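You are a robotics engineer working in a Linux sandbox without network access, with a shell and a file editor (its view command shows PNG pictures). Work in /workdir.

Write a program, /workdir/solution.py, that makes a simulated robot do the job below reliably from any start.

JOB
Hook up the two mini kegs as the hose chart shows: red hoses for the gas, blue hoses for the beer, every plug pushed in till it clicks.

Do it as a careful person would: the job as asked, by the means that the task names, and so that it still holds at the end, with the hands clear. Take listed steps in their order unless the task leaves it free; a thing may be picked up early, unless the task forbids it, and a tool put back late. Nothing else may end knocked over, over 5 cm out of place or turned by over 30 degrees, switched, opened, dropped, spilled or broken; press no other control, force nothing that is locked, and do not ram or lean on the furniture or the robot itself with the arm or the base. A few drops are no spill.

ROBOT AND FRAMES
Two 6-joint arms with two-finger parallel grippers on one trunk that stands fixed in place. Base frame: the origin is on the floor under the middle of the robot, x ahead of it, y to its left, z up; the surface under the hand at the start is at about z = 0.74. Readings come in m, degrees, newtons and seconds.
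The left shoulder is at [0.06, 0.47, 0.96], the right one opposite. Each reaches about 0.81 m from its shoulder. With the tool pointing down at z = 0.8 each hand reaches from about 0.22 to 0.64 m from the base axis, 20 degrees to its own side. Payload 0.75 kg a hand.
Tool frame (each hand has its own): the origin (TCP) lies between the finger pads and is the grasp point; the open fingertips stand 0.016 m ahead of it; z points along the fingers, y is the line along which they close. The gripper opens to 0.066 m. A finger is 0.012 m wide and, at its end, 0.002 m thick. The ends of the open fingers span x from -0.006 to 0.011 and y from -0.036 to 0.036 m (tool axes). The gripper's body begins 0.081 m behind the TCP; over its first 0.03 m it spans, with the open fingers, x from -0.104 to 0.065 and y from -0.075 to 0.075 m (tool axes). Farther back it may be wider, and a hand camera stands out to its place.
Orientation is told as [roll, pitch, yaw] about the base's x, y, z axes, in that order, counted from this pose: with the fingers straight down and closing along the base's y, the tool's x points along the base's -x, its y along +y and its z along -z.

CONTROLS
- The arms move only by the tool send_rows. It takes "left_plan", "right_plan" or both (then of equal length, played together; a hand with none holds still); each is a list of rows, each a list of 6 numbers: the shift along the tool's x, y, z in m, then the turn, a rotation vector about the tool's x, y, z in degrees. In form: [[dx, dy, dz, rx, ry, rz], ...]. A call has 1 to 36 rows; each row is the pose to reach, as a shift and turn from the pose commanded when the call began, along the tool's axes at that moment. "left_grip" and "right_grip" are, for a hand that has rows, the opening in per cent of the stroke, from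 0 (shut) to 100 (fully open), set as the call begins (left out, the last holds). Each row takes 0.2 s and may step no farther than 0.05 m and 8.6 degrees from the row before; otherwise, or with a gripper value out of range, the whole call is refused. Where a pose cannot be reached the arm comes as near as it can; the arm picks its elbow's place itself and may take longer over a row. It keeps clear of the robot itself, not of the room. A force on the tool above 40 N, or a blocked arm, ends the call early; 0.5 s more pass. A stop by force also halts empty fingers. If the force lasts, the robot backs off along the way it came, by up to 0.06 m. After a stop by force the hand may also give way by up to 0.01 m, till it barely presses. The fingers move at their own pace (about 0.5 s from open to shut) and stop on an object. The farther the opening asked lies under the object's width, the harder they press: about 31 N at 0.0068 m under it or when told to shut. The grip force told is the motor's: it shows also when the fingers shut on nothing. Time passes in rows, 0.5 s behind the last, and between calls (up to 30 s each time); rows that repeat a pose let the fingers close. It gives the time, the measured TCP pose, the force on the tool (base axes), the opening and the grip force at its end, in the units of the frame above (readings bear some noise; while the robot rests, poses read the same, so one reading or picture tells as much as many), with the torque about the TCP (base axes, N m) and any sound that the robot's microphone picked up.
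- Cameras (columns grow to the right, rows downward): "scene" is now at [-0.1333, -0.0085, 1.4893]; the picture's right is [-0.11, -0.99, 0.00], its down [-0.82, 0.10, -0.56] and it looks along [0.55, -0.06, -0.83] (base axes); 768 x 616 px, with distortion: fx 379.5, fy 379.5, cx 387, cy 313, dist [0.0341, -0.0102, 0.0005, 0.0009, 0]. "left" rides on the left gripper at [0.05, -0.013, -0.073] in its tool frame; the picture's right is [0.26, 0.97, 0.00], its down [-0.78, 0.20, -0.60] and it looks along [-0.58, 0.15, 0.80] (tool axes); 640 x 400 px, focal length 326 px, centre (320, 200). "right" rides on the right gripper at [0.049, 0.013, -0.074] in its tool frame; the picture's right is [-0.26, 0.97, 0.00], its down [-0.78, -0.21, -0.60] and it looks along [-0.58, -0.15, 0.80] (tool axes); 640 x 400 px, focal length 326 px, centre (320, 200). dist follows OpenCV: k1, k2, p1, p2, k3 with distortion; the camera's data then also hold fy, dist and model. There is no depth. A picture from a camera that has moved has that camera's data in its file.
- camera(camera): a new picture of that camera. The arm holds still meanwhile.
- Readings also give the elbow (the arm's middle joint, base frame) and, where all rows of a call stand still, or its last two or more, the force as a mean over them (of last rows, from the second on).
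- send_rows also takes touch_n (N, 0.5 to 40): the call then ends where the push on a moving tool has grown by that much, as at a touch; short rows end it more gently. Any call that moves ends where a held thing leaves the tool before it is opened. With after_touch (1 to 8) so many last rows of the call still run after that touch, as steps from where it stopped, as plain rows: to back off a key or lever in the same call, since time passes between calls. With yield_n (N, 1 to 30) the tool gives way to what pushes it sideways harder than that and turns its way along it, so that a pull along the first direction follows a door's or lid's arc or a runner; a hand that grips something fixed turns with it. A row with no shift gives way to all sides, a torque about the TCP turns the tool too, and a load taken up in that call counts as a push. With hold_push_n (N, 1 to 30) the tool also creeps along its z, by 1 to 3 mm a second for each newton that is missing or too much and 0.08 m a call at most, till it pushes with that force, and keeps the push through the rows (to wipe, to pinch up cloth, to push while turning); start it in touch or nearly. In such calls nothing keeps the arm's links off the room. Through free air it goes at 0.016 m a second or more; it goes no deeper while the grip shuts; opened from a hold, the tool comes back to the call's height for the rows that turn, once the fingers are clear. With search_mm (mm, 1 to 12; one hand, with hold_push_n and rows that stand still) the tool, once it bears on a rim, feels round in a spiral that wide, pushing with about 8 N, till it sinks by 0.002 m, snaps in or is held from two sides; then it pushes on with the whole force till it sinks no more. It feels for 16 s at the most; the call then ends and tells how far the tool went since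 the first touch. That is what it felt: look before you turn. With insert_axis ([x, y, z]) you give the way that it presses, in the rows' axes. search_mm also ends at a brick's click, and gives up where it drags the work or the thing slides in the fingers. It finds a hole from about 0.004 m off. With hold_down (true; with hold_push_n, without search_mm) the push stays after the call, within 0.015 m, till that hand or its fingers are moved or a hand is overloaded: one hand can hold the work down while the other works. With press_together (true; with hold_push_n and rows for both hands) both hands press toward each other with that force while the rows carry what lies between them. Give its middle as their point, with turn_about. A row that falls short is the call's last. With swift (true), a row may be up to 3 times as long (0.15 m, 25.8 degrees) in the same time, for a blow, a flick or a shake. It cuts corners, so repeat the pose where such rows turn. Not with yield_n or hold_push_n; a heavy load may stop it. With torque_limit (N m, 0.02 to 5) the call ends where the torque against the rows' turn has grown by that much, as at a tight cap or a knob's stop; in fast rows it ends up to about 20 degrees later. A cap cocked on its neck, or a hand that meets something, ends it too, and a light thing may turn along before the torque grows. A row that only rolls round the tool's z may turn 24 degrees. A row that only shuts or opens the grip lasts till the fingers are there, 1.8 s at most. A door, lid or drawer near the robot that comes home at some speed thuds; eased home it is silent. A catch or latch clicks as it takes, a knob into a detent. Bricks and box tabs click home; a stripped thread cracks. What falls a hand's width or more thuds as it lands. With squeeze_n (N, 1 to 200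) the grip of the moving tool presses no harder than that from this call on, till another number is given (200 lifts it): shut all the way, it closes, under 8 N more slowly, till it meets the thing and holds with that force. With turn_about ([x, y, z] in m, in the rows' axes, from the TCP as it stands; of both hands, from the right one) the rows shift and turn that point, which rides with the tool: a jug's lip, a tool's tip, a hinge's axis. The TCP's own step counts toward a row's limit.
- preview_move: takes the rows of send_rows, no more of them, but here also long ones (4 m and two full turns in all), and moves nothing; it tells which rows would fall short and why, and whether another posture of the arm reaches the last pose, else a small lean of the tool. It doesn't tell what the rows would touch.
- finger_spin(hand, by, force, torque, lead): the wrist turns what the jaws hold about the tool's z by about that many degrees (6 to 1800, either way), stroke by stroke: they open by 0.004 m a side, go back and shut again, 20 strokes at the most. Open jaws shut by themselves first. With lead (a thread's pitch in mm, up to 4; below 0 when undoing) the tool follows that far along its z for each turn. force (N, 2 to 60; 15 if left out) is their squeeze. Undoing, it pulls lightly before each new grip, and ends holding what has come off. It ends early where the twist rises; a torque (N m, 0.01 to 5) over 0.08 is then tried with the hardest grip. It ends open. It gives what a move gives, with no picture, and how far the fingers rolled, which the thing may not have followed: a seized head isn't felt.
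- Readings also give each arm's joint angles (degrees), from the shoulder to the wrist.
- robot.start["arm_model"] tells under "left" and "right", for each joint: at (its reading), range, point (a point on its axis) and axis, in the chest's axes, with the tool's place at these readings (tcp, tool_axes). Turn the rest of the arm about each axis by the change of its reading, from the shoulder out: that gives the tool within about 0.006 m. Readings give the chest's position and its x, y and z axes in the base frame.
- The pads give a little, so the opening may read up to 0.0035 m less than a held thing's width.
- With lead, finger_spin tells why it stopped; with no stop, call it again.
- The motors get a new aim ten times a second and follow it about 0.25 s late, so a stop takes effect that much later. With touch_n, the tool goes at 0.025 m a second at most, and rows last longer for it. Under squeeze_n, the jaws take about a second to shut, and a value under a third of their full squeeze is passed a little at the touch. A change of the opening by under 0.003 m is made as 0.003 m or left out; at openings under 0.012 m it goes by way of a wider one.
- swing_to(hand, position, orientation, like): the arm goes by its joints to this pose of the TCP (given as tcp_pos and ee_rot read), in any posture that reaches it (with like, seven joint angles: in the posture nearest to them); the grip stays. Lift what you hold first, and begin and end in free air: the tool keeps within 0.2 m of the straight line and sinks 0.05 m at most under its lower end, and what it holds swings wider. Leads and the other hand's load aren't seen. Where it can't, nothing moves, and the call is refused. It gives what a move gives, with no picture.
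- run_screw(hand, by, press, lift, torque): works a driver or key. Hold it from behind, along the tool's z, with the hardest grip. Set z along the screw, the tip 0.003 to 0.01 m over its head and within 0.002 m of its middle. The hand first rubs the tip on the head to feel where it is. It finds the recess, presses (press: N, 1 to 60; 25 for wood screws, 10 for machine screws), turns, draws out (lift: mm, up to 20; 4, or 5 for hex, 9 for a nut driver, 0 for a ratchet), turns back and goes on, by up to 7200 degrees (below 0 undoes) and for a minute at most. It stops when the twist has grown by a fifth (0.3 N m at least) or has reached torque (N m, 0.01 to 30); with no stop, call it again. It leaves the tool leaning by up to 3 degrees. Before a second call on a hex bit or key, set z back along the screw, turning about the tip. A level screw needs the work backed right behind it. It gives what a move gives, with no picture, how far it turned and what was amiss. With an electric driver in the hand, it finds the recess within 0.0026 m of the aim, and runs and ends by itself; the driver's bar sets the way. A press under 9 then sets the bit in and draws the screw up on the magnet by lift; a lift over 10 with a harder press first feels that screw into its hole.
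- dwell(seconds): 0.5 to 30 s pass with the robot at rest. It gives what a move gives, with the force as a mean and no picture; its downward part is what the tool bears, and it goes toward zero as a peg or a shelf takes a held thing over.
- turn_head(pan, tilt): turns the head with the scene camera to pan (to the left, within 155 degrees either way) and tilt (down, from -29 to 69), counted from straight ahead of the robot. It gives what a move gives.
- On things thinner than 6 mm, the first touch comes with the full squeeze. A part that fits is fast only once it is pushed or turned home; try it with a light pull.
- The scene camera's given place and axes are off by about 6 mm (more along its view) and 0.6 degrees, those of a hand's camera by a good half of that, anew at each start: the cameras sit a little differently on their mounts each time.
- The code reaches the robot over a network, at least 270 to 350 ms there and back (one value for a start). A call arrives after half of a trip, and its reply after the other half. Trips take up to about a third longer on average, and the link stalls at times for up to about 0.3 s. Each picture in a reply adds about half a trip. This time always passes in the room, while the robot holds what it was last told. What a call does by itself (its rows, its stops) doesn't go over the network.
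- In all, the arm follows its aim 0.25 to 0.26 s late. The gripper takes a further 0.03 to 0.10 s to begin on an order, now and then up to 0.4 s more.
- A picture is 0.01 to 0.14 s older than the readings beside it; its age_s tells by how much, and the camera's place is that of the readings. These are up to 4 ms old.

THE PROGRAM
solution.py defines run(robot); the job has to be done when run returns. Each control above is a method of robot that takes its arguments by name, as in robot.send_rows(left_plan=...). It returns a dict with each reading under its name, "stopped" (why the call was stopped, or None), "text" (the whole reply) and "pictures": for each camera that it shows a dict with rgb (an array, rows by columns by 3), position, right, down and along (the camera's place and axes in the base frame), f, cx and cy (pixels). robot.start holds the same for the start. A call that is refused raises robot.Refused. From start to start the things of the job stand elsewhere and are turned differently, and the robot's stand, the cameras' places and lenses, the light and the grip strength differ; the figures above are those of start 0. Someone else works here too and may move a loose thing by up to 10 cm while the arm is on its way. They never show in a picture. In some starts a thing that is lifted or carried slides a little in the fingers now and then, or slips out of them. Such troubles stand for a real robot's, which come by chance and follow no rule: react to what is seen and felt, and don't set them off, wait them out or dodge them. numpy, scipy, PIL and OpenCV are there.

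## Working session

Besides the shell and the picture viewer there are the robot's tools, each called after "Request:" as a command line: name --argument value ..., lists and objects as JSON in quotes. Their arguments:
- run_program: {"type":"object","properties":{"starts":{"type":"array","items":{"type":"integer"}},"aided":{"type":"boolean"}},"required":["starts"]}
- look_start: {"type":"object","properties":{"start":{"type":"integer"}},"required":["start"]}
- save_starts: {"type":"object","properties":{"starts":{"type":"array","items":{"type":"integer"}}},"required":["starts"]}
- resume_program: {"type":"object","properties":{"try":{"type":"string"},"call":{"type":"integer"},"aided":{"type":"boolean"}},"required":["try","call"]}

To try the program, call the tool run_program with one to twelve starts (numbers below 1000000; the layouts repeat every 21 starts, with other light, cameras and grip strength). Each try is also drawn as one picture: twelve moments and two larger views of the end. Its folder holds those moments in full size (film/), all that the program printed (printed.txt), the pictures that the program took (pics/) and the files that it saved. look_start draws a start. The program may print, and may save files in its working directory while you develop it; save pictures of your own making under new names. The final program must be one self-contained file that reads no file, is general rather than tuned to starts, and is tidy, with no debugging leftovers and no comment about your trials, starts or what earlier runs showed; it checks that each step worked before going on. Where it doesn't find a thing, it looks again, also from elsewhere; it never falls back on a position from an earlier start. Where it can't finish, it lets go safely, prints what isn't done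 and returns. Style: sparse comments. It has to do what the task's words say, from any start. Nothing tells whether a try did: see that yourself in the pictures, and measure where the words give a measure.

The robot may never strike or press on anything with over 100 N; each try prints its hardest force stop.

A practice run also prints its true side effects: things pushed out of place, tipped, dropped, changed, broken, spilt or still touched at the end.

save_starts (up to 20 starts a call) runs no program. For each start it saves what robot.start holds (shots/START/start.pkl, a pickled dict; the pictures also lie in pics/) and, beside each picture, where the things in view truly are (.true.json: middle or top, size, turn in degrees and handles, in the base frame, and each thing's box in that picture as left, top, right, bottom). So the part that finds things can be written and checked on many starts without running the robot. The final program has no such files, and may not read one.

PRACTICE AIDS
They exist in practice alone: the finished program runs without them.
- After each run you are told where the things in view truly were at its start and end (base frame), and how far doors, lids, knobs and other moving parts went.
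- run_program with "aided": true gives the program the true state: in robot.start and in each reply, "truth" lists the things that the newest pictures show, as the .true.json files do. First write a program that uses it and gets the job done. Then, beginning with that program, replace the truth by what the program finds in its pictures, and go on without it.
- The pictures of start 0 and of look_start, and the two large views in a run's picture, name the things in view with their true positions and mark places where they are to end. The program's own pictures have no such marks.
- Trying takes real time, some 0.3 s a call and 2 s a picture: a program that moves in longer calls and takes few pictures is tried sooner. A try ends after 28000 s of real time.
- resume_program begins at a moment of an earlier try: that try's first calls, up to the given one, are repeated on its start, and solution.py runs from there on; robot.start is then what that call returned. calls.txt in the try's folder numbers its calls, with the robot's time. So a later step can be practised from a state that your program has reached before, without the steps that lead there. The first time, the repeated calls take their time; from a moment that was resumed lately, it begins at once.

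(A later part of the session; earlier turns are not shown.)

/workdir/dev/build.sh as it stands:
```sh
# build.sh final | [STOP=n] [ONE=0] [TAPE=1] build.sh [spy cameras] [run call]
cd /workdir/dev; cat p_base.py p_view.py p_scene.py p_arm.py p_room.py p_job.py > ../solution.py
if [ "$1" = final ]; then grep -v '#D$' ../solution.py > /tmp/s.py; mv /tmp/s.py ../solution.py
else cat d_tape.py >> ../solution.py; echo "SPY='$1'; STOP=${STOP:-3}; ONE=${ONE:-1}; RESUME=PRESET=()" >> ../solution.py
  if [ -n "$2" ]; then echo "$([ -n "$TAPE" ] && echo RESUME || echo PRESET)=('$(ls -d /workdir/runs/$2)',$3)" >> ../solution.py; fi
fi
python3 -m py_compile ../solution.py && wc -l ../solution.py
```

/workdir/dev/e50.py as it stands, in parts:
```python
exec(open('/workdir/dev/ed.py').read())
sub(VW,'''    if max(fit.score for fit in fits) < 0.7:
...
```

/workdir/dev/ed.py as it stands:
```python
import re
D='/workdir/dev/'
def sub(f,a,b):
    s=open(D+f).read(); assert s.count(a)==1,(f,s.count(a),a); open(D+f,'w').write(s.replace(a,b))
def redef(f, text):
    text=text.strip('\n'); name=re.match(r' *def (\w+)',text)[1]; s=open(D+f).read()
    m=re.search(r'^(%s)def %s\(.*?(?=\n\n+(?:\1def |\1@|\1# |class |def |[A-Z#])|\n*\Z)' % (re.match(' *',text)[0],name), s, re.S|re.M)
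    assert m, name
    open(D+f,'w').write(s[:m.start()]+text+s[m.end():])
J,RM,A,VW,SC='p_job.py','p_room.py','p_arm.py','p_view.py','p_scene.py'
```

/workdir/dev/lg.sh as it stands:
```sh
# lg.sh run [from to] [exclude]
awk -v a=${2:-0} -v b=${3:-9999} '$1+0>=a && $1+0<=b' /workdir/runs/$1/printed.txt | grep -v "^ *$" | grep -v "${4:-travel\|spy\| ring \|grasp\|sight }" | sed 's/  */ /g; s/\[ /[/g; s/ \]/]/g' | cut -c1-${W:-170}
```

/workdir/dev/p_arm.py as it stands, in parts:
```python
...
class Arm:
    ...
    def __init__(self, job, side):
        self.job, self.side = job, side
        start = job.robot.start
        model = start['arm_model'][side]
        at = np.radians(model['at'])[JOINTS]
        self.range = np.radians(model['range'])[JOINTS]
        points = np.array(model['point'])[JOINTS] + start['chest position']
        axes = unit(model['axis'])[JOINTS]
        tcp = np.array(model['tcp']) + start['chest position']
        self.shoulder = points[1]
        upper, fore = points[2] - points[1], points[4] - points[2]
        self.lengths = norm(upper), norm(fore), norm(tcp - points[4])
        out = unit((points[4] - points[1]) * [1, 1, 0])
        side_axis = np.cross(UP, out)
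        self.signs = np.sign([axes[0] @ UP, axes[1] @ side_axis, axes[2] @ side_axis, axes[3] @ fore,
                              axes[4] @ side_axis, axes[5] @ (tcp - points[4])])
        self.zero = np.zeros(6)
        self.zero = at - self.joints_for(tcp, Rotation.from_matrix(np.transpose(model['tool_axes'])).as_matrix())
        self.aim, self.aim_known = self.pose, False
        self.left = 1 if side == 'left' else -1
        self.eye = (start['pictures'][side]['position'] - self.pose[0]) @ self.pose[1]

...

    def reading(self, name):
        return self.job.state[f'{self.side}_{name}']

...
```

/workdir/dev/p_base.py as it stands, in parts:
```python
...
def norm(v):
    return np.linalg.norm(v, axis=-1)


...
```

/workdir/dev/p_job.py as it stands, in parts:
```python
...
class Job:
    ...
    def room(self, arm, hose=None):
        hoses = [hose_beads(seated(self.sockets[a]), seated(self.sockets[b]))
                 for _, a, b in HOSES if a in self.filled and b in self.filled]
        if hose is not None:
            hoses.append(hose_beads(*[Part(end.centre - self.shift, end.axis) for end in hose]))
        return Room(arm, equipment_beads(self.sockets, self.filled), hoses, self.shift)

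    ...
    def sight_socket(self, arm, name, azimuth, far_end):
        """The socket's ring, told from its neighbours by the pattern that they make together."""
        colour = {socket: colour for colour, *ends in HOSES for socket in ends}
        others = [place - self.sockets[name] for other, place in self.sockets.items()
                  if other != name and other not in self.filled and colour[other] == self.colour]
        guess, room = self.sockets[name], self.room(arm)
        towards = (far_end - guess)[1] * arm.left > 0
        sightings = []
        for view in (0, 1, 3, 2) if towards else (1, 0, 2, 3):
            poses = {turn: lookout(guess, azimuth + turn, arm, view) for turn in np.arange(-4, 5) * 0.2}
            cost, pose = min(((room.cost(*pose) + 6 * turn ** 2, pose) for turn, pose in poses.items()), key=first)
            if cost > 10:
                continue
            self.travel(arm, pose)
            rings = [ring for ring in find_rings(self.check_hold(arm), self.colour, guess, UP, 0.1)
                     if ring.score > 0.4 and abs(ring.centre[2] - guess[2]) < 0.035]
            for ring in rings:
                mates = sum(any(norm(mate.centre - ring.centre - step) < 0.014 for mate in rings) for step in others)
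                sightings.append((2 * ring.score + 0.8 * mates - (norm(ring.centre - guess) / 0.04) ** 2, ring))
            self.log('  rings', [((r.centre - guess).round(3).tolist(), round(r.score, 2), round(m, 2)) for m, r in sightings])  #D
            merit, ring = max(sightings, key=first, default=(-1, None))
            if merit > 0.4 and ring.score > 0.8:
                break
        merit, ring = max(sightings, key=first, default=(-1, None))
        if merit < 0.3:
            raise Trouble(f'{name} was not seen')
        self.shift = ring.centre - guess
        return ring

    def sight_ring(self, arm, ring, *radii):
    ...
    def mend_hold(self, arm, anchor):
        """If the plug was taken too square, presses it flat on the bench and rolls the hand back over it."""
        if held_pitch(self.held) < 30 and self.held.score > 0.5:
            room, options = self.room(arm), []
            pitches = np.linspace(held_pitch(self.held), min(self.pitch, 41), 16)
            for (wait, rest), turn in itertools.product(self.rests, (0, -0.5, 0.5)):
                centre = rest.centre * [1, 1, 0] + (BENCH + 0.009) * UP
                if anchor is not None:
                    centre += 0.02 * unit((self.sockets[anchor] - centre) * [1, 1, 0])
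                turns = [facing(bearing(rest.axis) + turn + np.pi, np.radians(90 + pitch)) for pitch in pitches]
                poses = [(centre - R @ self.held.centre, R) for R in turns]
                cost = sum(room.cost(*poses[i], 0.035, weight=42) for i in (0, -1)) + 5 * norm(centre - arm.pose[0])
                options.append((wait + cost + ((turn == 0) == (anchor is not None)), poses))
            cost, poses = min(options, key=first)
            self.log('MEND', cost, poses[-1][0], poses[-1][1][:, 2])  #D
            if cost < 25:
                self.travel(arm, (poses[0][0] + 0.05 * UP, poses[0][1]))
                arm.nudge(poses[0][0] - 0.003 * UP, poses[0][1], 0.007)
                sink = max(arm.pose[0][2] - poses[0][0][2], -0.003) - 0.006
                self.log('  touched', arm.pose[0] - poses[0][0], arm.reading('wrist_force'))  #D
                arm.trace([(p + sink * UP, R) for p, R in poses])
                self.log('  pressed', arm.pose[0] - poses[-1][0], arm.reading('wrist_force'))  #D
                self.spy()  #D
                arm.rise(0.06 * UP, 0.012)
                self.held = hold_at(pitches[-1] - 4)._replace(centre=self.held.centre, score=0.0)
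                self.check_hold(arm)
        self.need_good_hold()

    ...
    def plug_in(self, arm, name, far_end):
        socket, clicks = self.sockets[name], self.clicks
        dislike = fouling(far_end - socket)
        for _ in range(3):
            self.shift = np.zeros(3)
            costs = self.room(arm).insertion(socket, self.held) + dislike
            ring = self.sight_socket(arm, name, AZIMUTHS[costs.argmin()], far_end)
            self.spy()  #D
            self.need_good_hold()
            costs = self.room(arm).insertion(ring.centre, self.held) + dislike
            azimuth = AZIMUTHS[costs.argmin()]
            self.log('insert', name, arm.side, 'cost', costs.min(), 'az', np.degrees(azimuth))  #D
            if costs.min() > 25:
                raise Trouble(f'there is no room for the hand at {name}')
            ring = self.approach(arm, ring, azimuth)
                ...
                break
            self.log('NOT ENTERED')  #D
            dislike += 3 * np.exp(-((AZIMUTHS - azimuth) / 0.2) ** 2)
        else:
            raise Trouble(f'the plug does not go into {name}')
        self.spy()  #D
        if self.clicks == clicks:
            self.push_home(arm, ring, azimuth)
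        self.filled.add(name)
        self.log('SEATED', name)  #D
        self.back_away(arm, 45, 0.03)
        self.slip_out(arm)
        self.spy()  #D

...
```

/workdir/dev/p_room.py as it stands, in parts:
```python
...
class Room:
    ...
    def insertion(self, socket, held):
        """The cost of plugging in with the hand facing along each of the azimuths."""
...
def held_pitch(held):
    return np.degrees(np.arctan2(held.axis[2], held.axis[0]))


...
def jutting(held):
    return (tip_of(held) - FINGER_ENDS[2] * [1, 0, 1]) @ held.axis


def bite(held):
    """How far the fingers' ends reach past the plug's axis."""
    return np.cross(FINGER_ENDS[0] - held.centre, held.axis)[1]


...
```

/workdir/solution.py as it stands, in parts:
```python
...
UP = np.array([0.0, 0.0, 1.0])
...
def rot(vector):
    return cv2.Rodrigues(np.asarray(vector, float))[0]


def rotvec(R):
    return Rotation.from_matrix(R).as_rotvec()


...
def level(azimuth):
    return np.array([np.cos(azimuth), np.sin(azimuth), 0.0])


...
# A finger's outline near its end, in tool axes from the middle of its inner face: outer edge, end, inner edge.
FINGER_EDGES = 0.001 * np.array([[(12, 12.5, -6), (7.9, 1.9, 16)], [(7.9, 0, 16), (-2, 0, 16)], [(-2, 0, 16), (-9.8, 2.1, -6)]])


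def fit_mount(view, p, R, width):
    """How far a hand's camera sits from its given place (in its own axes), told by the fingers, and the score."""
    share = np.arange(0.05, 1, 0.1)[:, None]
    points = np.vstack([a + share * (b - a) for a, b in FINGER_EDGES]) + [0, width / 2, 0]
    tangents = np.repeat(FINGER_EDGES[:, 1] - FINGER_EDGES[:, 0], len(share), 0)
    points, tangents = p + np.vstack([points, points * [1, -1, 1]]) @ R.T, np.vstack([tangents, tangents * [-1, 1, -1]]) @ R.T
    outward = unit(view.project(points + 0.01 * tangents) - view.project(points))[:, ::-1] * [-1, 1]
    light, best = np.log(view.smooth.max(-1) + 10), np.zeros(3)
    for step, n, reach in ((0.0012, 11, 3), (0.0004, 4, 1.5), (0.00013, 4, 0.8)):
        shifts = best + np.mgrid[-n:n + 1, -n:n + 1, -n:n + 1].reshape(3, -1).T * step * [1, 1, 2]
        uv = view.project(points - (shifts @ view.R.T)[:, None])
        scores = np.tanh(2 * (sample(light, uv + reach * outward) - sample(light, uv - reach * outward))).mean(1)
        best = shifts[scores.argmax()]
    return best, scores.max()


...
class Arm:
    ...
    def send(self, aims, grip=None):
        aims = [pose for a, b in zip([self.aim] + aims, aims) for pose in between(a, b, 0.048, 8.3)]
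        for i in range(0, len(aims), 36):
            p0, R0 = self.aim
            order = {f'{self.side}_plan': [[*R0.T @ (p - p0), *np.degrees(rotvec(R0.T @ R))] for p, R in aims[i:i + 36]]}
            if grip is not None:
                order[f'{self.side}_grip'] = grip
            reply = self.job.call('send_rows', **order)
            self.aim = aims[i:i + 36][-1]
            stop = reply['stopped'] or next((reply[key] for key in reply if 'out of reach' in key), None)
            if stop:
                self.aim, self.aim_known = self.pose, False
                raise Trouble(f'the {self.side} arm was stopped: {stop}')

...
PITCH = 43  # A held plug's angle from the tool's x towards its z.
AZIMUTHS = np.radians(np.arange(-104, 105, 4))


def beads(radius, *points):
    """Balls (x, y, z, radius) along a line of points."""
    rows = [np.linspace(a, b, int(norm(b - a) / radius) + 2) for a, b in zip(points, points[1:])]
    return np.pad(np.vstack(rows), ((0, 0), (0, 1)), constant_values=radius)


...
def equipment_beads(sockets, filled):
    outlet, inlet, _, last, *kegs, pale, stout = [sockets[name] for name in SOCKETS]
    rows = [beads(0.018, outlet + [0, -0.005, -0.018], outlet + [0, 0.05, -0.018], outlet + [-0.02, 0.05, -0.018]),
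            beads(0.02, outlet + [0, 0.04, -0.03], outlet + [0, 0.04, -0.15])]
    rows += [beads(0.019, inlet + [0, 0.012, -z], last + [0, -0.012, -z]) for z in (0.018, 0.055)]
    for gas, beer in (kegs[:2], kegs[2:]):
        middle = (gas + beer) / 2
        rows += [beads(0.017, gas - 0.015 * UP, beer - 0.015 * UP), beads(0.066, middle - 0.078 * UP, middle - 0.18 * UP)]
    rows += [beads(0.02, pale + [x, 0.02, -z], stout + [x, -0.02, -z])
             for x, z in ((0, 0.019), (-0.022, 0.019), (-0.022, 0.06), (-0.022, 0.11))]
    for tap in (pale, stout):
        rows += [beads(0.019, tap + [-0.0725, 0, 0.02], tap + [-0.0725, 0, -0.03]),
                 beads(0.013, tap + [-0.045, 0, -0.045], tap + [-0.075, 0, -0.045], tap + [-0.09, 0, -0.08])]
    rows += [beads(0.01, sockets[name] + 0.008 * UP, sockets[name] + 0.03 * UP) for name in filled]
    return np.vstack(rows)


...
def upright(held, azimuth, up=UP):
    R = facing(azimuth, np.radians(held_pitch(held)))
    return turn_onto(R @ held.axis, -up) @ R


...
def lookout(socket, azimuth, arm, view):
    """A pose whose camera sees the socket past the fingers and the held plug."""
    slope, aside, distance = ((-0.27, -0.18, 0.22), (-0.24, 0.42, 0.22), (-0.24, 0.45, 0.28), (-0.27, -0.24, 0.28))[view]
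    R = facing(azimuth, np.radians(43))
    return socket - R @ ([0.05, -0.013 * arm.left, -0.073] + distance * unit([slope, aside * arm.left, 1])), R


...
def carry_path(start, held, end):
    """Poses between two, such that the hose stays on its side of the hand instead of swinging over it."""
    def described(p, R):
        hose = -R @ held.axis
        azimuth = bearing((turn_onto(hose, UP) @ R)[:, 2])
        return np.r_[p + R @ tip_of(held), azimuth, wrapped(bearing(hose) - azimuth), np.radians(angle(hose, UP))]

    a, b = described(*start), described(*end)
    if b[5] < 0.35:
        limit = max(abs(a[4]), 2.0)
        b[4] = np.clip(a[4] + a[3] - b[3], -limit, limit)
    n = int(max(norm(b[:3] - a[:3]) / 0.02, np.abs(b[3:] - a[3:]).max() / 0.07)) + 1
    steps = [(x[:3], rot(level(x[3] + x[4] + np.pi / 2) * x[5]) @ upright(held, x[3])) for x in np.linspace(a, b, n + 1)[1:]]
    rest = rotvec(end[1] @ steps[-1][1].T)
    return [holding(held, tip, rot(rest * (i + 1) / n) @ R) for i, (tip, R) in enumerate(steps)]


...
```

```bash
cd /workdir; W=200 sh dev/lg.sh 042_start38 440 520 'travel\|spy\|grasp\|sight '; echo; W=200 sh dev/lg.sh 042_start27 436 490 'travel\|spy\|grasp\|sight '
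```

```text
449 874 shut 16.6 [0.8873 -0.9597 0.2481]
451 877 held [0.4 -1.9 9.2] pitch 43.4 side -1.7 0.747 0.017 [([0.346, 0.097, 0.81], 67)]
451 877 stand up -0.345 15.0
455 887 held [0.9 -1.3 9.2] pitch 43.2 side -0.8 0.798 0.017 [([0.461, 0.258, 0.903], 4)]
455 887 rings [([0.003, 0.041, -0.007], 0.92, 0.74), ([0.006, -0.01, -0.008], 0.49, 0.84)]
457 890 held [0.9 -0.9 9.] pitch 43.3 side -1.3 0.769 0.017 [([0.49, 0.141, 0.902], 5)]
457 890 rings [([0.003, 0.041, -0.007], 0.92, 0.74), ([0.006, -0.01, -0.008], 0.49, 0.84), ([0.0, 0.04, -0.006], 0.92, 0.81), ([0.003, -0.064, -0.008], 0.49, -1.64)]
459 893 held [1.1 -0.8 8.8] pitch 43.9 side -0.6 0.782 0.017 [([0.411, 0.277, 0.93], 5)]
459 893 rings [([0.003, 0.041, -0.007], 0.92, 0.74), ([0.006, -0.01, -0.008], 0.49, 0.84), ([0.0, 0.04, -0.006], 0.92, 0.81), ([0.003, -0.064, -0.008], 0.49, -1.64), ([0.003, 0.043, -0.012], 0.91, 0.5
461 897 held [1. -1.1 8.8] pitch 43.8 side -1.1 0.832 0.017 [([0.449, 0.106, 0.93], 5)]
461 897 rings [([0.003, 0.041, -0.007], 0.92, 0.74), ([0.006, -0.01, -0.008], 0.49, 0.84), ([0.0, 0.04, -0.006], 0.92, 0.81), ([0.003, -0.064, -0.008], 0.49, -1.64), ([0.003, 0.043, -0.012], 0.91, 0.5
462 897 insert splitter IN left cost 2.547 az 8.0
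464 901 held [0.9 -1.5 9.1] pitch 43.2 side -1.0 0.763 0.017 [([0.527, 0.17, 0.863], 1)]
464 901 ring [(array([0.5726, 0.2276, 0.8167]), array([0.022, -0.031, 0.999]), 0.49)]
466 903 held [0.9 -1.2 9.] pitch 43.2 side -1.2 0.801 0.017 [([0.519, 0.232, 0.862], 1)]
466 903 ring [(array([0.5745, 0.2288, 0.8167]), array([0.009, -0.017, 1.]), 0.5)]
466 903 NOT ENTERED
468 906 held [0.7 -1. 9.] pitch 43.3 side -0.4 0.803 0.017 [([0.462, 0.258, 0.903], 4)]
468 906 rings [([0.002, 0.041, -0.006], 0.92, 0.75), ([0.006, -0.01, -0.008], 0.49, 0.85)]
470 909 held [1. -1.1 9.1] pitch 43.1 side -1.1 0.793 0.017 [([0.49, 0.14, 0.903], 5)]
470 909 rings [([0.002, 0.041, -0.006], 0.92, 0.75), ([0.006, -0.01, -0.008], 0.49, 0.85), ([-0.001, 0.039, -0.006], 0.92, 0.86), ([0.002, -0.012, -0.008], 0.51, 0.88)]
472 913 held [1. -0.9 9.1] pitch 43.6 side -0.3 0.766 0.017 [([0.41, 0.276, 0.93], 4)]
472 913 rings [([0.002, 0.041, -0.006], 0.92, 0.75), ([0.006, -0.01, -0.008], 0.49, 0.85), ([-0.001, 0.039, -0.006], 0.92, 0.86), ([0.002, -0.012, -0.008], 0.51, 0.88), ([0.002, 0.043, -0.011], 0.91, 
474 917 held [0.9 -1.1 8.8] pitch 43.6 side -0.7 0.837 0.017 [([0.447, 0.104, 0.927], 5)]
474 917 rings [([0.002, 0.041, -0.006], 0.92, 0.75), ([0.006, -0.01, -0.008], 0.49, 0.85), ([-0.001, 0.039, -0.006], 0.92, 0.86), ([0.002, -0.012, -0.008], 0.51, 0.88), ([0.002, 0.043, -0.011], 0.91, 
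475 917 insert splitter IN left cost 5.509 az 12.0
477 920 held [1.1 -1.2 9.1] pitch 43.2 side -0.8 0.732 0.017 [([0.527, 0.161, 0.864], 4)]
477 920 ring [(array([0.572 , 0.2285, 0.8161]), array([0.019, -0.035, 0.999]), 0.49)]
479 923 held [1. -1.3 9.1] pitch 43.0 side -1.0 0.803 0.017 [([0.514, 0.222, 0.866], 3)]
479 923 ring [(array([0.5734, 0.2296, 0.8159]), array([0.009, -0.023, 1.]), 0.48)]
479 923 NOT ENTERED
481 926 held [1.1 -1.2 9.4] pitch 42.9 side -0.3 0.795 0.017 [([0.462, 0.258, 0.904], 4)]
481 926 rings [([0.002, 0.041, -0.007], 0.94, 0.8), ([0.005, -0.011, -0.008], 0.48, 0.82)]
483 929 held [0.8 -1. 9.5] pitch 42.9 side -0.7 0.789 0.017 [([0.489, 0.14, 0.902], 5)]
483 929 rings [([0.002, 0.041, -0.007], 0.94, 0.8), ([0.005, -0.011, -0.008], 0.48, 0.82), ([-0.0, 0.039, -0.006], 0.92, 0.84), ([0.002, -0.013, -0.007], 0.51, 0.88), ([0.004, -0.064, -0.009], 0.5, -1
485 932 held [0.6 -0.9 9.6] pitch 43.2 side -0.2 0.733 0.017 [([0.41, 0.277, 0.931], 4)]
485 932 rings [([0.002, 0.041, -0.007], 0.94, 0.8), ([0.005, -0.011, -0.008], 0.48, 0.82), ([-0.0, 0.039, -0.006], 0.92, 0.84), ([0.002, -0.013, -0.007], 0.51, 0.88), ([0.004, -0.064, -0.009], 0.5, -1
487 936 held [0.7 -1.3 8.9] pitch 43.8 side -0.3 0.797 0.017 [([0.448, 0.106, 0.929], 5)]
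487 936 rings [([0.002, 0.041, -0.007], 0.94, 0.8), ([0.005, -0.011, -0.008], 0.48, 0.82), ([-0.0, 0.039, -0.006], 0.92, 0.84), ([0.002, -0.013, -0.007], 0.51, 0.88), ([0.004, -0.064, -0.009], 0.5, -1
488 936 insert splitter IN left cost 7.926 az 20.0
490 940 held [1.1 -1.3 8.7] pitch 43.3 side -0.8 0.768 0.017 [([0.514, 0.215, 0.865], 3)]
490 940 ring [(array([0.5719, 0.2292, 0.8152]), array([0.015, -0.03 , 0.999]), 0.49)]
492 942 held [1.1 -1.2 8.9] pitch 43.5 side -0.9 0.767 0.017 [([0.533, 0.158, 0.864], 4)]
492 942 ring [(array([0.5707, 0.2272, 0.8154]), array([0.03 , -0.04 , 0.999]), 0.5)]
492 942 NOT ENTERED
492 942 TROUBLE the plug does not go into splitter IN
495 947 put down 3.376 [0.3961 0.0351 0.753]
502 967 free end [(None, None, 6.0), ([0.388, 0.04], 1.2, 0.7), ([0.576, 0.244], 0.6, 8.6)] [0.3961 0.0351 0.753]
502 967 SECOND splitter IN left cost 1.337 True [0.388 0.04 0.75]
515 988 shut 16.6 [0.6592 0.801 -0.6847]
517 991 held [2.3 -1.9 9.1] pitch 44.9 side -0.3 0.757 0.017 [([0.393, 0.054, 0.811], 67)]
517 991 stand up 1.997 35.0

441 879 shut 16.4 [-1.0107 0.3064 1.4607]
443 881 held [2.1 -1.6 8.5] pitch 43.9 side -1.1 0.668 0.016 [([0.452, 0.278, 0.803], 90)]
443 881 plant 0.398 [0.3572 0.0818 0.753]
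450 899 held [5.5 -1.7 10.] pitch 30.4 side -0.2 0.838 0.016 [([0.472, 0.337, 0.973], 11)]
450 899 rings [([-0.012, 0.003, 0.003], 0.92, 1.73)]
451 899 insert regulator OUT left cost 1.316 az -44.0
453 903 held [5.6 -1.2 9.8] pitch 30.5 side 0.0 0.815 0.016 [([0.506, 0.336, 0.949], 6)]
453 903 ring [(array([0.5636, 0.329 , 0.899]), array([-0.064, -0.106, 0.992]), 0.91)]
455 906 held [6.1 -1.3 10.2] pitch 30.9 side -0.2 0.79 0.016 [([0.562, 0.339, 0.939], 3)]
455 906 ring []
457 909 held [5.3 -1.4 9.8] pitch 30.7 side -0.2 0.796 0.016 [([0.562, 0.338, 0.94], 3)]
457 909 ring []
459 911 held [5.8 -1.5 9.7] pitch 30.9 side -0.3 0.801 0.016 [([0.562, 0.338, 0.942], 3)]
459 911 ring []
461 913 held [5.9 -1.5 9.5] pitch 30.9 side -0.2 0.781 0.016 [([0.563, 0.34, 0.94], 3)]
461 913 ring []
461 913 NOT ENTERED
463 916 held [5.2 -1.5 9.9] pitch 30.4 side -0.4 0.646 0.016 [([0.485, 0.383, 0.977], 9)]
463 916 rings [([-0.016, 0.005, -0.006], 0.9, 1.6)]
464 916 insert regulator OUT left cost 1.639 az -68.0
466 920 held [5.7 -1.9 10.3] pitch 30.4 side -0.5 0.745 0.016 [([0.512, 0.364, 0.945], 6)]
466 920 ring [(array([0.5609, 0.3293, 0.8921]), array([-0.062, -0.085, 0.994]), 0.9)]
468 923 held [5.4 -1.6 10.] pitch 30.8 side -0.3 0.71 0.016 [([0.562, 0.341, 0.937], 3)]
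468 923 ring [(array([0.5606, 0.3308, 0.8908]), array([-0.062, -0.09 , 0.994]), 0.62)]
470 926 held [5.5 -1.2 10.2] pitch 30.6 side -0.5 0.695 0.016 [([0.569, 0.333, 0.93], 2)]
470 926 ring [(array([0.5613, 0.3303, 0.891]), array([-0.064, -0.087, 0.994]), 0.66)]
474 938 try [-0.7 0.] pre [-0.9 -0.8 1.2] end [-0.3 -1.2 -8.] [5.5, -2.9, 7.3]
476 939 held [5.5 -1.7 9.9] pitch 29.0 side -1.7 0.513 0.016 [([0.569, 0.332, 0.916], 2)]
476 939 depth 7.686
477 939 lean [2.8 0.3 -0.2] hole [-1.8 -1.9 -7.8]
479 949 push 16 [0. 0. -0.5] [-1.1, -3.1, 19.3]
481 951 held [5.7 -1.5 10.] pitch 30.5 side -0.6 0.594 0.016 [([0.569, 0.333, 0.916], 5)]
481 951 lean [-1. -1.7 -0.1] hole [-1.1 -2.1 -8.5]
483 959 heard send_rows snap
483 959 push 18 [0. 0.3 -5.8] [12.1, -3.7, 18.9]
483 959 SEATED regulator OUT
486 965 slip out -4.35 [0.4317 0.6111 0.9621] [-0.0911 0.2423 -0.9659]
490 975 free end [(None, None, 6.0), ([0.418, 0.106], 1.3, 0.8)] [0.3572 0.0818 0.753]
490 975 SECOND splitter IN left cost 2.028 True [0.418 0.106 0.75]
```

```bash
cd /workdir; cat > dev/rg.py <<'E'
import sys,glob,re
for d in sorted(sum([glob.glob('/workdir/runs/%s_start*'%r) for r in sys.argv[1:]],[])):
    out=[];last=None
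    for l in open(d+'/printed.txt'):
        if ' rings ' in l: last=eval(l.split(' rings ')[1])
        if ' insert ' in l and last:
            o,s,m=max(last,key=lambda r:r[2]); w=l.split(); i=w.index('cost')
            out.append('%s%s:%s %d,%d %.1f/%.1f'%(w[3][:2],w[i-2][0],w[i-1][0],o[0]*1000,o[1]*1000,s,m))
    print(d.split('/')[-1],' | '.join(out))
E
python3 dev/rg.py 042 041 | sed 's/0\.9\///g'; grep survey runs/042_start38/printed.txt | sed 's/  */ /g'; W=200 sh dev/lg.sh 042_start38 516 540 'travel\|grasp\|sight ' | grep "spy\|rings"
```

```text
041_start1 taP:r -5,-12 1.6 | paB:r 15,-6 1.7 | taS:r -6,-6 1.6 | stB:r 15,-5 1.6 | paG:l 15,-11 1.6 | spP:l 18,-11 2.3 | stG:r 24,-5 1.1 | spS:l 19,-10 2.2 | reO:l 6,-15 1.6 | reO:l 7,-15 1.6 | spI:l 13,-12 1.6
041_start11 taP:r -6,5 2.6 | paB:r -4,7 1.7 | stB:r 1,7 1.8 | taS:r -7,5 1.8 | spP:l -12,10 3.3 | paG:l -2,7 1.8 | stG:r 6,7 1.7 | spS:l -11,8 2.5 | reO:l -5,16 1.7 | spI:l -12,11 1.7
041_start12 taP:r 6,-21 1.6 | paB:r -10,-3 1.8 | taS:r 4,-24 1.5 | stB:r -10,1 1.8 | paG:r -7,-1 1.9 | spP:l -2,1 3.4 | stG:r -12,0 1.8 | spS:l -3,-1 2.6 | reO:l -3,-1 1.8 | spI:l 2,3 1.9
041_start14 taP:r -6,1 2.6 | paB:r 19,-8 1.5 | taS:r -6,5 1.7 | stB:r 15,-9 1.6 | paG:l 17,9 2.4 | spP:l 7,15 3.3 | stG:r 17,-9 1.5 | spS:l 5,15 2.5 | reO:l 7,-2 1.8 | spI:l 17,17 1.5
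041_start18 taP:r -11,-5 1.7 | paB:r -1,9 1.8 | taS:r -13,-3 1.0/1.7 | stB:r 1,9 1.8 | spP:l 3,-3 2.6 | paG:r 4,10 1.7 | stG:r 6,8 1.7 | spS:l 3,-3 2.6 | reO:l -3,-2 1.9 | spI:l 1,-3 1.9
041_start2 taP:r -3,9 2.6 | paB:r -1,7 1.9 | taS:r -2,9 1.0/1.8 | stB:r -5,5 1.0/1.9 | spP:l -3,9 3.3 | paG:l -1,4 1.8 | spS:l -2,9 2.5 | stG:r -9,5 1.0/1.8 | reO:l 6,19 1.6 | spI:l -5,10 1.8
041_start34 taP:r 13,-21 1.5 | paB:r 10,-22 1.5 | stB:r 5,-23 1.5 | taS:r 13,-21 1.5 | paG:l 10,-18 1.5 | paG:r 7,-24 1.4 | spP:l 8,-16 3.2 | stG:r 5,-23 1.4 | spS:l 7,-15 2.4 | reO:l 7,-12 1.7
041_start37 taP:r -1,-1 1.8 | paB:r 4,9 1.8 | taS:r -2,0 1.0/1.9 | stB:r 0,12 1.8 | paG:l 10,22 1.5 | spP:l 19,24 2.9 | stG:r 4,12 1.8 | spS:l 21,24 2.0 | reO:l 10,-7 1.8 | spI:l 19,25 1.3
041_start38 taP:r 3,5 2.6 | paB:r 3,8 1.8 | paB:r 2,4 1.9 | taS:r 4,6 1.8 | stB:r 3,1 1.9 | paG:l 13,23 1.3
041_start4 taP:r 8,5 2.5 | paB:r 3,2 1.9 | stB:r -2,-2 1.8 | taS:r 8,5 1.7 | paG:l 3,20 1.6 | spP:l -11,23 3.0 | stG:r -4,-1 1.7 | spS:l -10,22 2.2 | reO:l 0,13 1.8 | spI:l 1,29 1.3
042_start2 taP:r -3,10 2.6 | taP:r -3,10 2.6 | paB:r -2,6 1.9 | taS:r -3,9 1.8 | stB:r -6,6 1.0/1.9 | spP:l -3,10 3.3 | paG:l -2,4 1.8 | stG:r -8,5 1.0/1.9 | spS:l 0,10 2.5 | reO:l 6,19 1.6 | spI:l -6,10 1.8
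042_start21 taP:r -7,6 1.0/1.9 | paB:r -13,17 1.5 | taS:r -8,4 1.0/1.9 | stB:r -18,25 1.1 | paG:l -3,18 1.6 | spP:l -4,21 3.2 | stG:r -12,23 1.0/1.5 | spS:l -5,20 2.4 | spS:l -5,20 2.4 | reO:l -8,0 1.8 | spI:l 0,22 1.6
042_start24 taP:r -5,-9 1.8 | paB:r 1,6 1.9 | taS:r -6,-7 1.0/1.8 | stB:r 1,5 1.8 | paG:l 5,3 1.8 | spP:l -2,5 2.7 | stG:r 6,6 1.8 | spS:l -1,4 2.7 | reO:l -2,5 1.9 | spI:l 0,6 1.9
042_start25 taP:r -1,-3 2.5 | paB:r -2,-5 1.8 | stB:r -7,-10 1.7 | taS:r -1,-4 1.8 | spP:l -11,17 3.1 | paG:l 1,8 1.8 | stG:r -8,-10 1.6 | spS:l -11,13 2.3 | reO:l -1,5 1.8 | spI:l -1,21 1.6
042_start26 taP:r 3,-30 1.0/1.1 | paB:r 8,6 1.6 | taS:r -1,-28 1.0/1.2 | stB:r 12,2 1.6 | paG:l 10,-17 1.6 | spP:l 21,-23 2.7 | stG:r 16,4 1.4 | spS:l 19,-24 2.0 | reO:l 9,-26 1.4 | spI:l 15,-24 1.4
042_start27 taP:r 12,-3 2.3 | paB:r -6,-3 1.0/1.8 | taS:r 12,-6 1.0/1.6 | taS:r 12,-6 1.0/1.6 | stB:r -14,0 1.0/1.8 | paG:l -12,-13 1.6 | spP:l -1,-16 3.1 | stG:r -11,2 1.0/1.8 | spS:l -1,-16 1.6 | reO:l -12,3 1.7 | reO:l -16,5 1.6 | spI:l 0,-16 1.6
042_start30 paB:l -9,-2 1.8 | taP:r -16,-4 1.7 | taS:r -16,-2 1.7 | stB:r -9,-6 1.8 | paG:l -10,-1 1.8 | spP:l -10,-4 3.4 | spS:l -13,-4 2.6 | stG:l -9,-1 1.8 | reO:l -11,-8 1.8 | spI:l -12,-4 1.8
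042_start32 taP:r -6,8 2.6 | paB:r -8,2 1.0/1.9 | taS:r -5,10 1.8 | stB:r -4,6 1.9 | spP:l -8,7 3.4 | paG:l -4,3 1.8 | stG:r -2,8 1.8 | spS:l -6,7 2.5 | reO:l -6,11 1.7 | spI:l -9,8 1.8
042_start34 taP:r 13,-21 1.5 | paB:r 10,-23 1.5 | stB:r 5,-23 1.5 | taS:r 13,-21 1.5 | paG:l 10,-16 1.6 | spP:l 7,-16 3.2 | stG:r -1,-23 1.5 | spS:l 6,-15 2.4 | reO:l 5,-10 1.7 | spI:l 5,-16 1.6
042_start38 taP:r 3,5 2.6 | paB:r 3,6 1.8 | taS:r 4,6 1.8 | stB:r 3,2 1.9 | paG:l 9,26 1.3 | spP:l 0,38 2.5 | stG:r 5,2 1.8 | spS:l 2,37 1.7 | reO:l 3,18 1.6 | spI:l 4,-9 0.5/0.9 | spI:l 2,-12 0.5/0.9 | spI:l 2,-13 0.5/0.9 | spI:l -1,39 0.9
 10 10 survey [0.59 0.58 0.59 0.69 0.7 ] [0.571 0.315] [0.569 0.243] [0.569 0.191] [0.569 0.139] [0.6081 0.0466] [ 0.6179 -0.0086] [ 0.559 -0.133] [ 0.559 -0.189] [ 0.593 -0.312] [ 0.593 -0.392]
519 994 spy scene [([0.412, 0.1, 0.957], 34, -179.0), ([0.569, 0.205, 0.832], 2, 52.0), ([0.614, 0.057, 0.933], 0, 165.0), ([0.564, -0.126, 0.933], 0, -176.0)]
521 1000 rings [([0.002, 0.041, -0.008], 0.93, 0.74), ([0.004, -0.01, -0.009], 0.48, 0.84)]
523 1003 rings [([0.002, 0.041, -0.008], 0.93, 0.74), ([0.004, -0.01, -0.009], 0.48, 0.84), ([-0.001, 0.039, -0.007], 0.93, 0.89)]
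524 1003 spy scene [([0.57, 0.332, 0.91], 0, -88.0), ([0.495, 0.134, 0.902], 5, 102.0), ([0.569, 0.205, 0.832], 2, 52.0), ([0.614, 0.057, 0.933], 0, 165.0), ([0.569, 0.153, 0.832], 2, 94.0), ([0.564, 
537 1024 spy scene [([0.57, 0.332, 0.91], 1, -88.0), ([0.569, 0.257, 0.837], 2, 101.0), ([0.569, 0.205, 0.832], 2, 52.0), ([0.614, 0.057, 0.933], 0, 165.0), ([0.569, 0.153, 0.832], 2, 94.0), ([0.564, 
```

```bash
cd /workdir/dev; cat > e51.py <<'E'
exec(open('/workdir/dev/ed.py').read())
sub(J,'''        guess, room = self.sockets[name], self.room(arm)
''','''        guess, room = self.sockets[name] + self.shift, self.room(arm)
''')
sub(J,'''                sightings.append((2 * ring.score + 0.8 * mates - (norm(ring.centre - guess) / 0.04) ** 2, ring))
''','''                sightings.append((3 * ring.score - 0.9 + 0.8 * mates - (norm(ring.centre - guess) / 0.04) ** 2, ring))
''')
sub(J,'''        self.shift = ring.centre - guess
        return ring
''','''        self.shift = ring.centre - self.sockets[name]
        return ring
''')
sub(J,'''            self.shift = np.zeros(3)
            costs = self.room(arm).insertion(socket, self.held) + dislike
''','''            self.shift = arm.likely_shift(socket)
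            costs = self.room(arm).insertion(socket + self.shift, self.held) + dislike
''')
sub(J,'''        self.filled.add(name)
''','''        self.filled.add(name)
        arm.shifts.append((socket, self.shift))
''')
sub(J,'itertools.product(self.rests, (0, -0.5, 0.5)):','itertools.product(self.rests, (0, -0.5, 0.5, -1, 1)):')
sub(J,"options.append((wait + cost + ((turn == 0) == (anchor is not None)), poses))","options.append((wait + cost + 2 * abs(abs(turn) - 0.5 * (anchor is not None)), poses))")
sub(A,'''        self.aim, self.aim_known = self.pose, False
        self.left =''','''        self.aim, self.aim_known, self.shifts = self.pose, False, []
        self.left =''')
sub(A,'''    def reading(self, name):
''','''    def likely_shift(self, place):
        """How far off this arm's readings put things near a place, going by the sockets that it has reached."""
        weights = np.array([np.exp(-(norm(socket - place) / 0.13) ** 2) for socket, _ in self.shifts])
        return weights @ np.reshape([shift for _, shift in self.shifts], (-1, 3)) / (weights.sum() + 0.15)

    def reading(self, name):
''')
E
python3 e51.py; cat p_scene.py; awk 'length>120 && !/#D$/ {print FILENAME":"FNR": "length}' p_*.py
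```

```text
# ---------------------------------------------------------------- the bench, from the head

def circle(radius, count):
    phi = np.arange(count) * 2 * np.pi / count
    return radius * np.column_stack([np.cos(phi), np.sin(phi), 0 * phi])


def level_grid(xs, ys, z, step):
    x, y = np.meshgrid(np.arange(*xs, step), np.arange(*ys, step), indexing='ij')
    return np.stack([x, y, np.full(x.shape, z)], -1)


def patch_score(view, colour, places, parts):
    return sum(weight * sample(view.colour[colour], view.project(places[..., None, :] + offsets)).mean(-1)
               for weight, offsets in parts)


def ring_score(view, colour, places):
    round_about = np.vstack([circle(0.018, 8)[[0, 1, 2, 6, 7]], circle(0.026, 4)[:1]])
    return patch_score(view, colour, places, [(1, circle(0.0068, 8)), (-1, round_about)])


def find_kegs(view, inlet, tap):
    """The (gas, beer) sockets and scores of the two kegs between the splitter and the taps, the pale ale first."""
    grid = level_grid((inlet[0] - 0.16, inlet[0] + 0.1), (tap[1] + 0.04, inlet[1] - 0.13), KEG_TOP, 0.003)
    label = [(1, np.array([[0, y, z] for y in (-0.012, 0, 0.012) for z in (-0.006, -0.016)]))]
    maps = {}
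    for colour in ('red', 'blue'):
        maps[colour] = ring_score(view, colour, grid), patch_score(view, colour, grid, label)
    yaws = np.radians(np.arange(-60, 61, 5))
    scores = np.zeros((len(yaws),) + grid.shape[:2])
    for score, yaw in zip(scores, yaws):
        for colour, side in (('red', 1), ('blue', -1)):
            for image, place in zip(maps[colour], ([0, side * KEG_SPAN, 0], [-0.016, side * 0.024, 0])):
                shift = -(rot(UP * yaw) @ place)[:2] / 0.003
                score += np.sqrt(np.clip(ndimage.shift(image, shift, order=1), 0, 1) + 0.02) / 4
    scores -= 0.06 * yaws[:, None, None] ** 2
    kegs = []
    for _ in range(2):
        k, i, j = np.unravel_index(scores.argmax(), scores.shape)
        half = rot(UP * yaws[k]) @ [0, KEG_SPAN, 0]
        kegs.append((grid[i, j] + half, grid[i, j] - half, scores[k, i, j]))
        scores[:, np.abs(grid[..., 1] - grid[i, j, 1]) < 0.1] = -1

    def yellow(keg):
        wall = (keg[0] + keg[1]) / 2 + circle(0.06, 48)[16:33, None] - np.arange(0.09, 0.15, 0.01)[:, None] * UP
        r, g, b = sample(view.smooth, view.project(wall.reshape(-1, 3))).T
        return np.mean((r > g) & (g > 1.8 * b + 10))

    return sorted(kegs, key=yellow, reverse=True)


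def find_sockets(view):
    """The ten sockets by name, and the weakest score among the four pieces of equipment and the splitter."""
    def best_row(colour, grid, offsets):
        scores = np.mean([ring_score(view, colour, grid + offset) for offset in offsets], 0)
        return grid.reshape(-1, 3)[scores.argmax()], scores.max()

    def near(place, radius):
        return level_grid(*[(v - radius, v + radius) for v in place[:2]], place[2], 0.002)

    row = np.array([[0, 0, 0], [0, -0.052, 0], [0, -0.104, 0]])
    regulator, taps = np.array([0, 0.074, 0.077]), np.array([[0.027, -0.56, 0.07], [0.027, -0.64, 0.07]])
    grid = level_grid((0.38, 0.72), (-0.05, 0.6), SPLITTER_TOP, 0.003)
    scores = sum(ndimage.maximum_filter(ring_score(view, colour, grid + offset), size)
                 for colour, offsets, size in (('red', row, 1), ('red', [regulator], 5), ('blue', taps, 7))
                 for offset in offsets)
    inlet, a = best_row('red', near(grid.reshape(-1, 3)[scores.argmax()], 0.01), row)
    outlet, b = best_row('red', near(inlet + regulator, 0.012), row[:1])
    tap, c = best_row('blue', near(inlet + taps[0], 0.025), taps - taps[0])
    pale, stout = find_kegs(view, inlet, tap)
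    places = [outlet, *(inlet + row), *pale[:2], *stout[:2], *(tap + taps - taps[0])]
    return dict(zip(SOCKETS, places)), (a, b, c, pale[2], stout[2])


def find_bench_plugs(view, colour, back):
    """Plugs on the bench in front of x = back, best first."""
    grid = level_grid((0.12, back), (-0.75, 0.75), BENCH + 0.01, 0.002)
    thick = cv2.GaussianBlur(sample(view.colour[colour], view.project(grid)), (0, 0), 2.6)
    thick -= cv2.medianBlur((255 * thick).astype(np.uint8), 31) / 255
    white = np.clip((view.smooth.min(-1) / (cv2.blur(view.smooth.max(-1), (9, 9)) + 5) - 0.7) / 0.3, 0, 1)
    found = []
    for peak in grid[(thick == ndimage.maximum_filter(thick, 7)) & (thick > 0.45)]:
        places = peak + level_grid((-0.004, 0.005), (-0.006, 0.007), 0, 0.002).reshape(-1, 3)
        ray = unit(peak - view.pos)
        fits = []
        for heading, dip in itertools.product(circle(1, 36), (0, 0.6)):
            axis = heading * np.cos(dip) - UP * np.sin(dip)
            collar = sample(white, view.project(places - 0.0185 * axis))
            scores = template_score(view, colour, places, plug_template(ray, axis)) + 0.3 * collar - 0.1 * dip
            fits.append(Part(places[scores.argmax()], axis, float(scores.max())))
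        found.append(max(fits, key=lambda fit: fit.score))
    found.sort(key=lambda fit: -fit.score)
    ends = np.array([[centre, centre - 0.0185 * axis] for centre, axis, _ in found])
    return [fit for i, fit in enumerate(found) if fit.score > 0.55 and (norm(ends[:i] - ends[i]) > [0.014, 0.009]).all()]


def strands(view, colour):
    """Like the view's colour map, but surer of thin hoses, whose pixels are mixed with the bench's colour."""
    r, g, b = np.moveaxis(view.smooth, -1, 0)
    strength = (r - g) / (r + g + 20) if colour == 'red' else (b - r) / (b + r + 20)
    ground = cv2.medianBlur(np.clip(128 + 128 * strength, 0, 255).astype(np.uint8), 15) / np.float32(128) - 1
    faint = np.clip((strength - np.maximum(ground, -0.1) - 0.08) / 0.24, 0, 1)
    return np.maximum(view.colour[colour], faint * (ground < 0.12))


def stands_on_hose(view, keg):
    """Whether a hose goes in under the keg and comes out again."""
    for colour in view.colour:
        hose = cv2.dilate(strands(view, colour), np.ones((2, 2)))
        for offset, heading in itertools.product(np.arange(0.01, 0.08, 0.002), np.radians(np.arange(-35, 36, 4))):
            middle = keg * [1, 1, 0] + (BENCH + 0.004) * UP - offset * level(heading)
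            beside = np.sqrt(max(0.072 ** 2 - offset ** 2, 0.025 ** 2)) + np.arange(0.008, 0.06, 0.006)
            outside, under = [sample(hose, view.project(middle + np.outer(s, level(heading + np.pi / 2)))).mean()
                              for s in (np.r_[beside, -beside], np.linspace(-0.012, 0.012, 5))]
            if outside - under > 0.53:
                return True
    return False


def gaps_from(view, colour, start, goals):
    """For each goal, how far the smoothest way to it from the start has to leave the hoses of this colour."""
    off = 1 - np.clip(1.7 * strands(view, colour), 0, 1)
    v, u = np.nonzero(ndimage.minimum_filter(off, 17) < 0.5)
    pixels, origin = np.column_stack([u, v]), view.project(start)
    pixels = pixels[norm(pixels - origin) < 260]
    index = np.full(np.add(off.shape, 16), len(pixels))
    index[pixels[:, 1], pixels[:, 0]] = np.arange(len(pixels))
    steps = np.round(8 * circle(1, 48)[:, None, :2]).astype(int)
    behind = index[pixels[:, 1] - steps[..., 1], pixels[:, 0] - steps[..., 0]]
    toll = 0.1 + 2 * sum(sample(off, pixels - share * steps) for share in (0, 0.25, 0.5, 0.75))
    # The arch over the socket may look kinked; over the bench a sharp turn leads onto another hose.
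    kink = np.where(view.at_height(pixels, BENCH)[:, 0] > start[0] - 0.02, 2, 50).astype(np.float32)
    cost = np.tile(np.where(norm(pixels - origin) < 6, 0, np.inf).astype(np.float32), (48, 1))
    for _ in range(45):
        turned = np.minimum(cost, cost.min(0) + kink)
        for turn in (-3, -2, -1, 1, 2, 3):
            turned = np.minimum(turned, np.roll(cost, turn, 0) + 1.5 * turn ** 2)
        turned = np.pad(turned, ((0, 0), (0, 1)), constant_values=np.inf)
        cost = np.minimum(cost, np.take_along_axis(turned, behind, 1) + toll)
    gaps = [np.min(cost.min(0) + 2 * np.maximum(0, norm(pixels - goal) - 3)) for goal in view.project(goals)]
    return np.array(gaps) * view.depth(start) / view.f
p_arm.py:120: 121
p_job.py:201: 121
p_room.py:44: 122
p_room.py:210: 121
p_room.py:234: 125
p_scene.py:97: 121
p_view.py:281: 128
p_view.py:289: 126
```

```bash
cd /workdir/dev; cat > e52.py <<'E'
exec(open('/workdir/dev/ed.py').read())
sub(A,'''            order = {f'{self.side}_plan': [[*R0.T @ (p - p0), *np.degrees(rotvec(R0.T @ R))] for p, R in aims[i:i + 36]]}
''','''            rows = [[*R0.T @ (p - p0), *np.degrees(rotvec(R0.T @ R))] for p, R in aims[i:i + 36]]
            order = {f'{self.side}_plan': rows}
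''')
sub(J,'''                sightings.append((3 * ring.score - 0.9 + 0.8 * mates - (norm(ring.centre - guess) / 0.04) ** 2, ring))
''','''                merit = 3 * ring.score - 0.9 + 0.8 * mates - (norm(ring.centre - guess) / 0.04) ** 2
                sightings.append((merit, ring))
''')
sub(RM,'''        rows += [beads(0.017, gas - 0.015 * UP, beer - 0.015 * UP), beads(0.066, middle - 0.078 * UP, middle - 0.18 * UP)]
''','''        rows += [beads(0.017, gas - 0.015 * UP, beer - 0.015 * UP),
                 beads(0.066, middle - 0.078 * UP, middle - 0.18 * UP)]
''')
sub(RM,'''    slope, aside, distance = ((-0.27, -0.18, 0.22), (-0.24, 0.42, 0.22), (-0.24, 0.45, 0.28), (-0.27, -0.24, 0.28))[view]
''','''    slope, aside, distance = LOOKOUTS[view]
''')
sub(RM,'''AZIMUTHS = np.radians(np.arange(-104, 105, 4))
''','''AZIMUTHS = np.radians(np.arange(-104, 105, 4))
LOOKOUTS = (-0.27, -0.18, 0.22), (-0.24, 0.42, 0.22), (-0.24, 0.45, 0.28), (-0.27, -0.24, 0.28)
''')
sub(RM,'''    steps = [(x[:3], rot(level(x[3] + x[4] + np.pi / 2) * x[5]) @ upright(held, x[3])) for x in np.linspace(a, b, n + 1)[1:]]
''','''    steps = [(x[:3], rot(level(x[3] + x[4] + np.pi / 2) * x[5]) @ upright(held, x[3]))
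             for x in np.linspace(a, b, n + 1)[1:]]
''')
sub(SC,'''    return [fit for i, fit in enumerate(found) if fit.score > 0.55 and (norm(ends[:i] - ends[i]) > [0.014, 0.009]).all()]
''','''    return [fit for i, fit in enumerate(found)
            if fit.score > 0.55 and (norm(ends[:i] - ends[i]) > [0.014, 0.009]).all()]
''')
sub(VW,'''FINGER_EDGES = 0.001 * np.array([[(12, 12.5, -6), (7.9, 1.9, 16)], [(7.9, 0, 16), (-2, 0, 16)], [(-2, 0, 16), (-9.8, 2.1, -6)]])
''','''FINGER_EDGES = 0.001 * np.array([[(12, 12.5, -6), (7.9, 1.9, 16)], [(7.9, 0, 16), (-2, 0, 16)],
                                 [(-2, 0, 16), (-9.8, 2.1, -6)]])
''')
sub(VW,'''    points, tangents = p + np.vstack([points, points * [1, -1, 1]]) @ R.T, np.vstack([tangents, tangents * [-1, 1, -1]]) @ R.T
''','''    points = p + np.vstack([points, points * [1, -1, 1]]) @ R.T
    tangents = np.vstack([tangents, tangents * [-1, 1, -1]]) @ R.T
''')
E
python3 e52.py; awk 'length>120 && !/#D$/ {print FILENAME":"FNR": "$0}' p_*.py; STOP=10 sh build.sh scene; python3 -m pyflakes ../solution.py 2>&1 | head
```

```text
p_job.py:201:         if held.score < 0.42 or bite(held) < 0.003 or not (26 < held_pitch(held) < 56 and 0.012 < jutting(held) < 0.028):
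1804 ../solution.py
python3.13: No module named pyflakes
```

```bash
cd /workdir/dev; cat > e53.py <<'E'
exec(open('/workdir/dev/ed.py').read())
sub(J,'''        if held.score < 0.42 or bite(held) < 0.003 or not (26 < held_pitch(held) < 56 and 0.012 < jutting(held) < 0.028):
''','''        placed = 26 < held_pitch(held) < 56 and 0.012 < jutting(held) < 0.028 and bite(held) > 0.003
        if held.score < 0.42 or not placed:
''')
E
python3 e53.py; STOP=10 sh build.sh scene
```

```text
1805 ../solution.py
```

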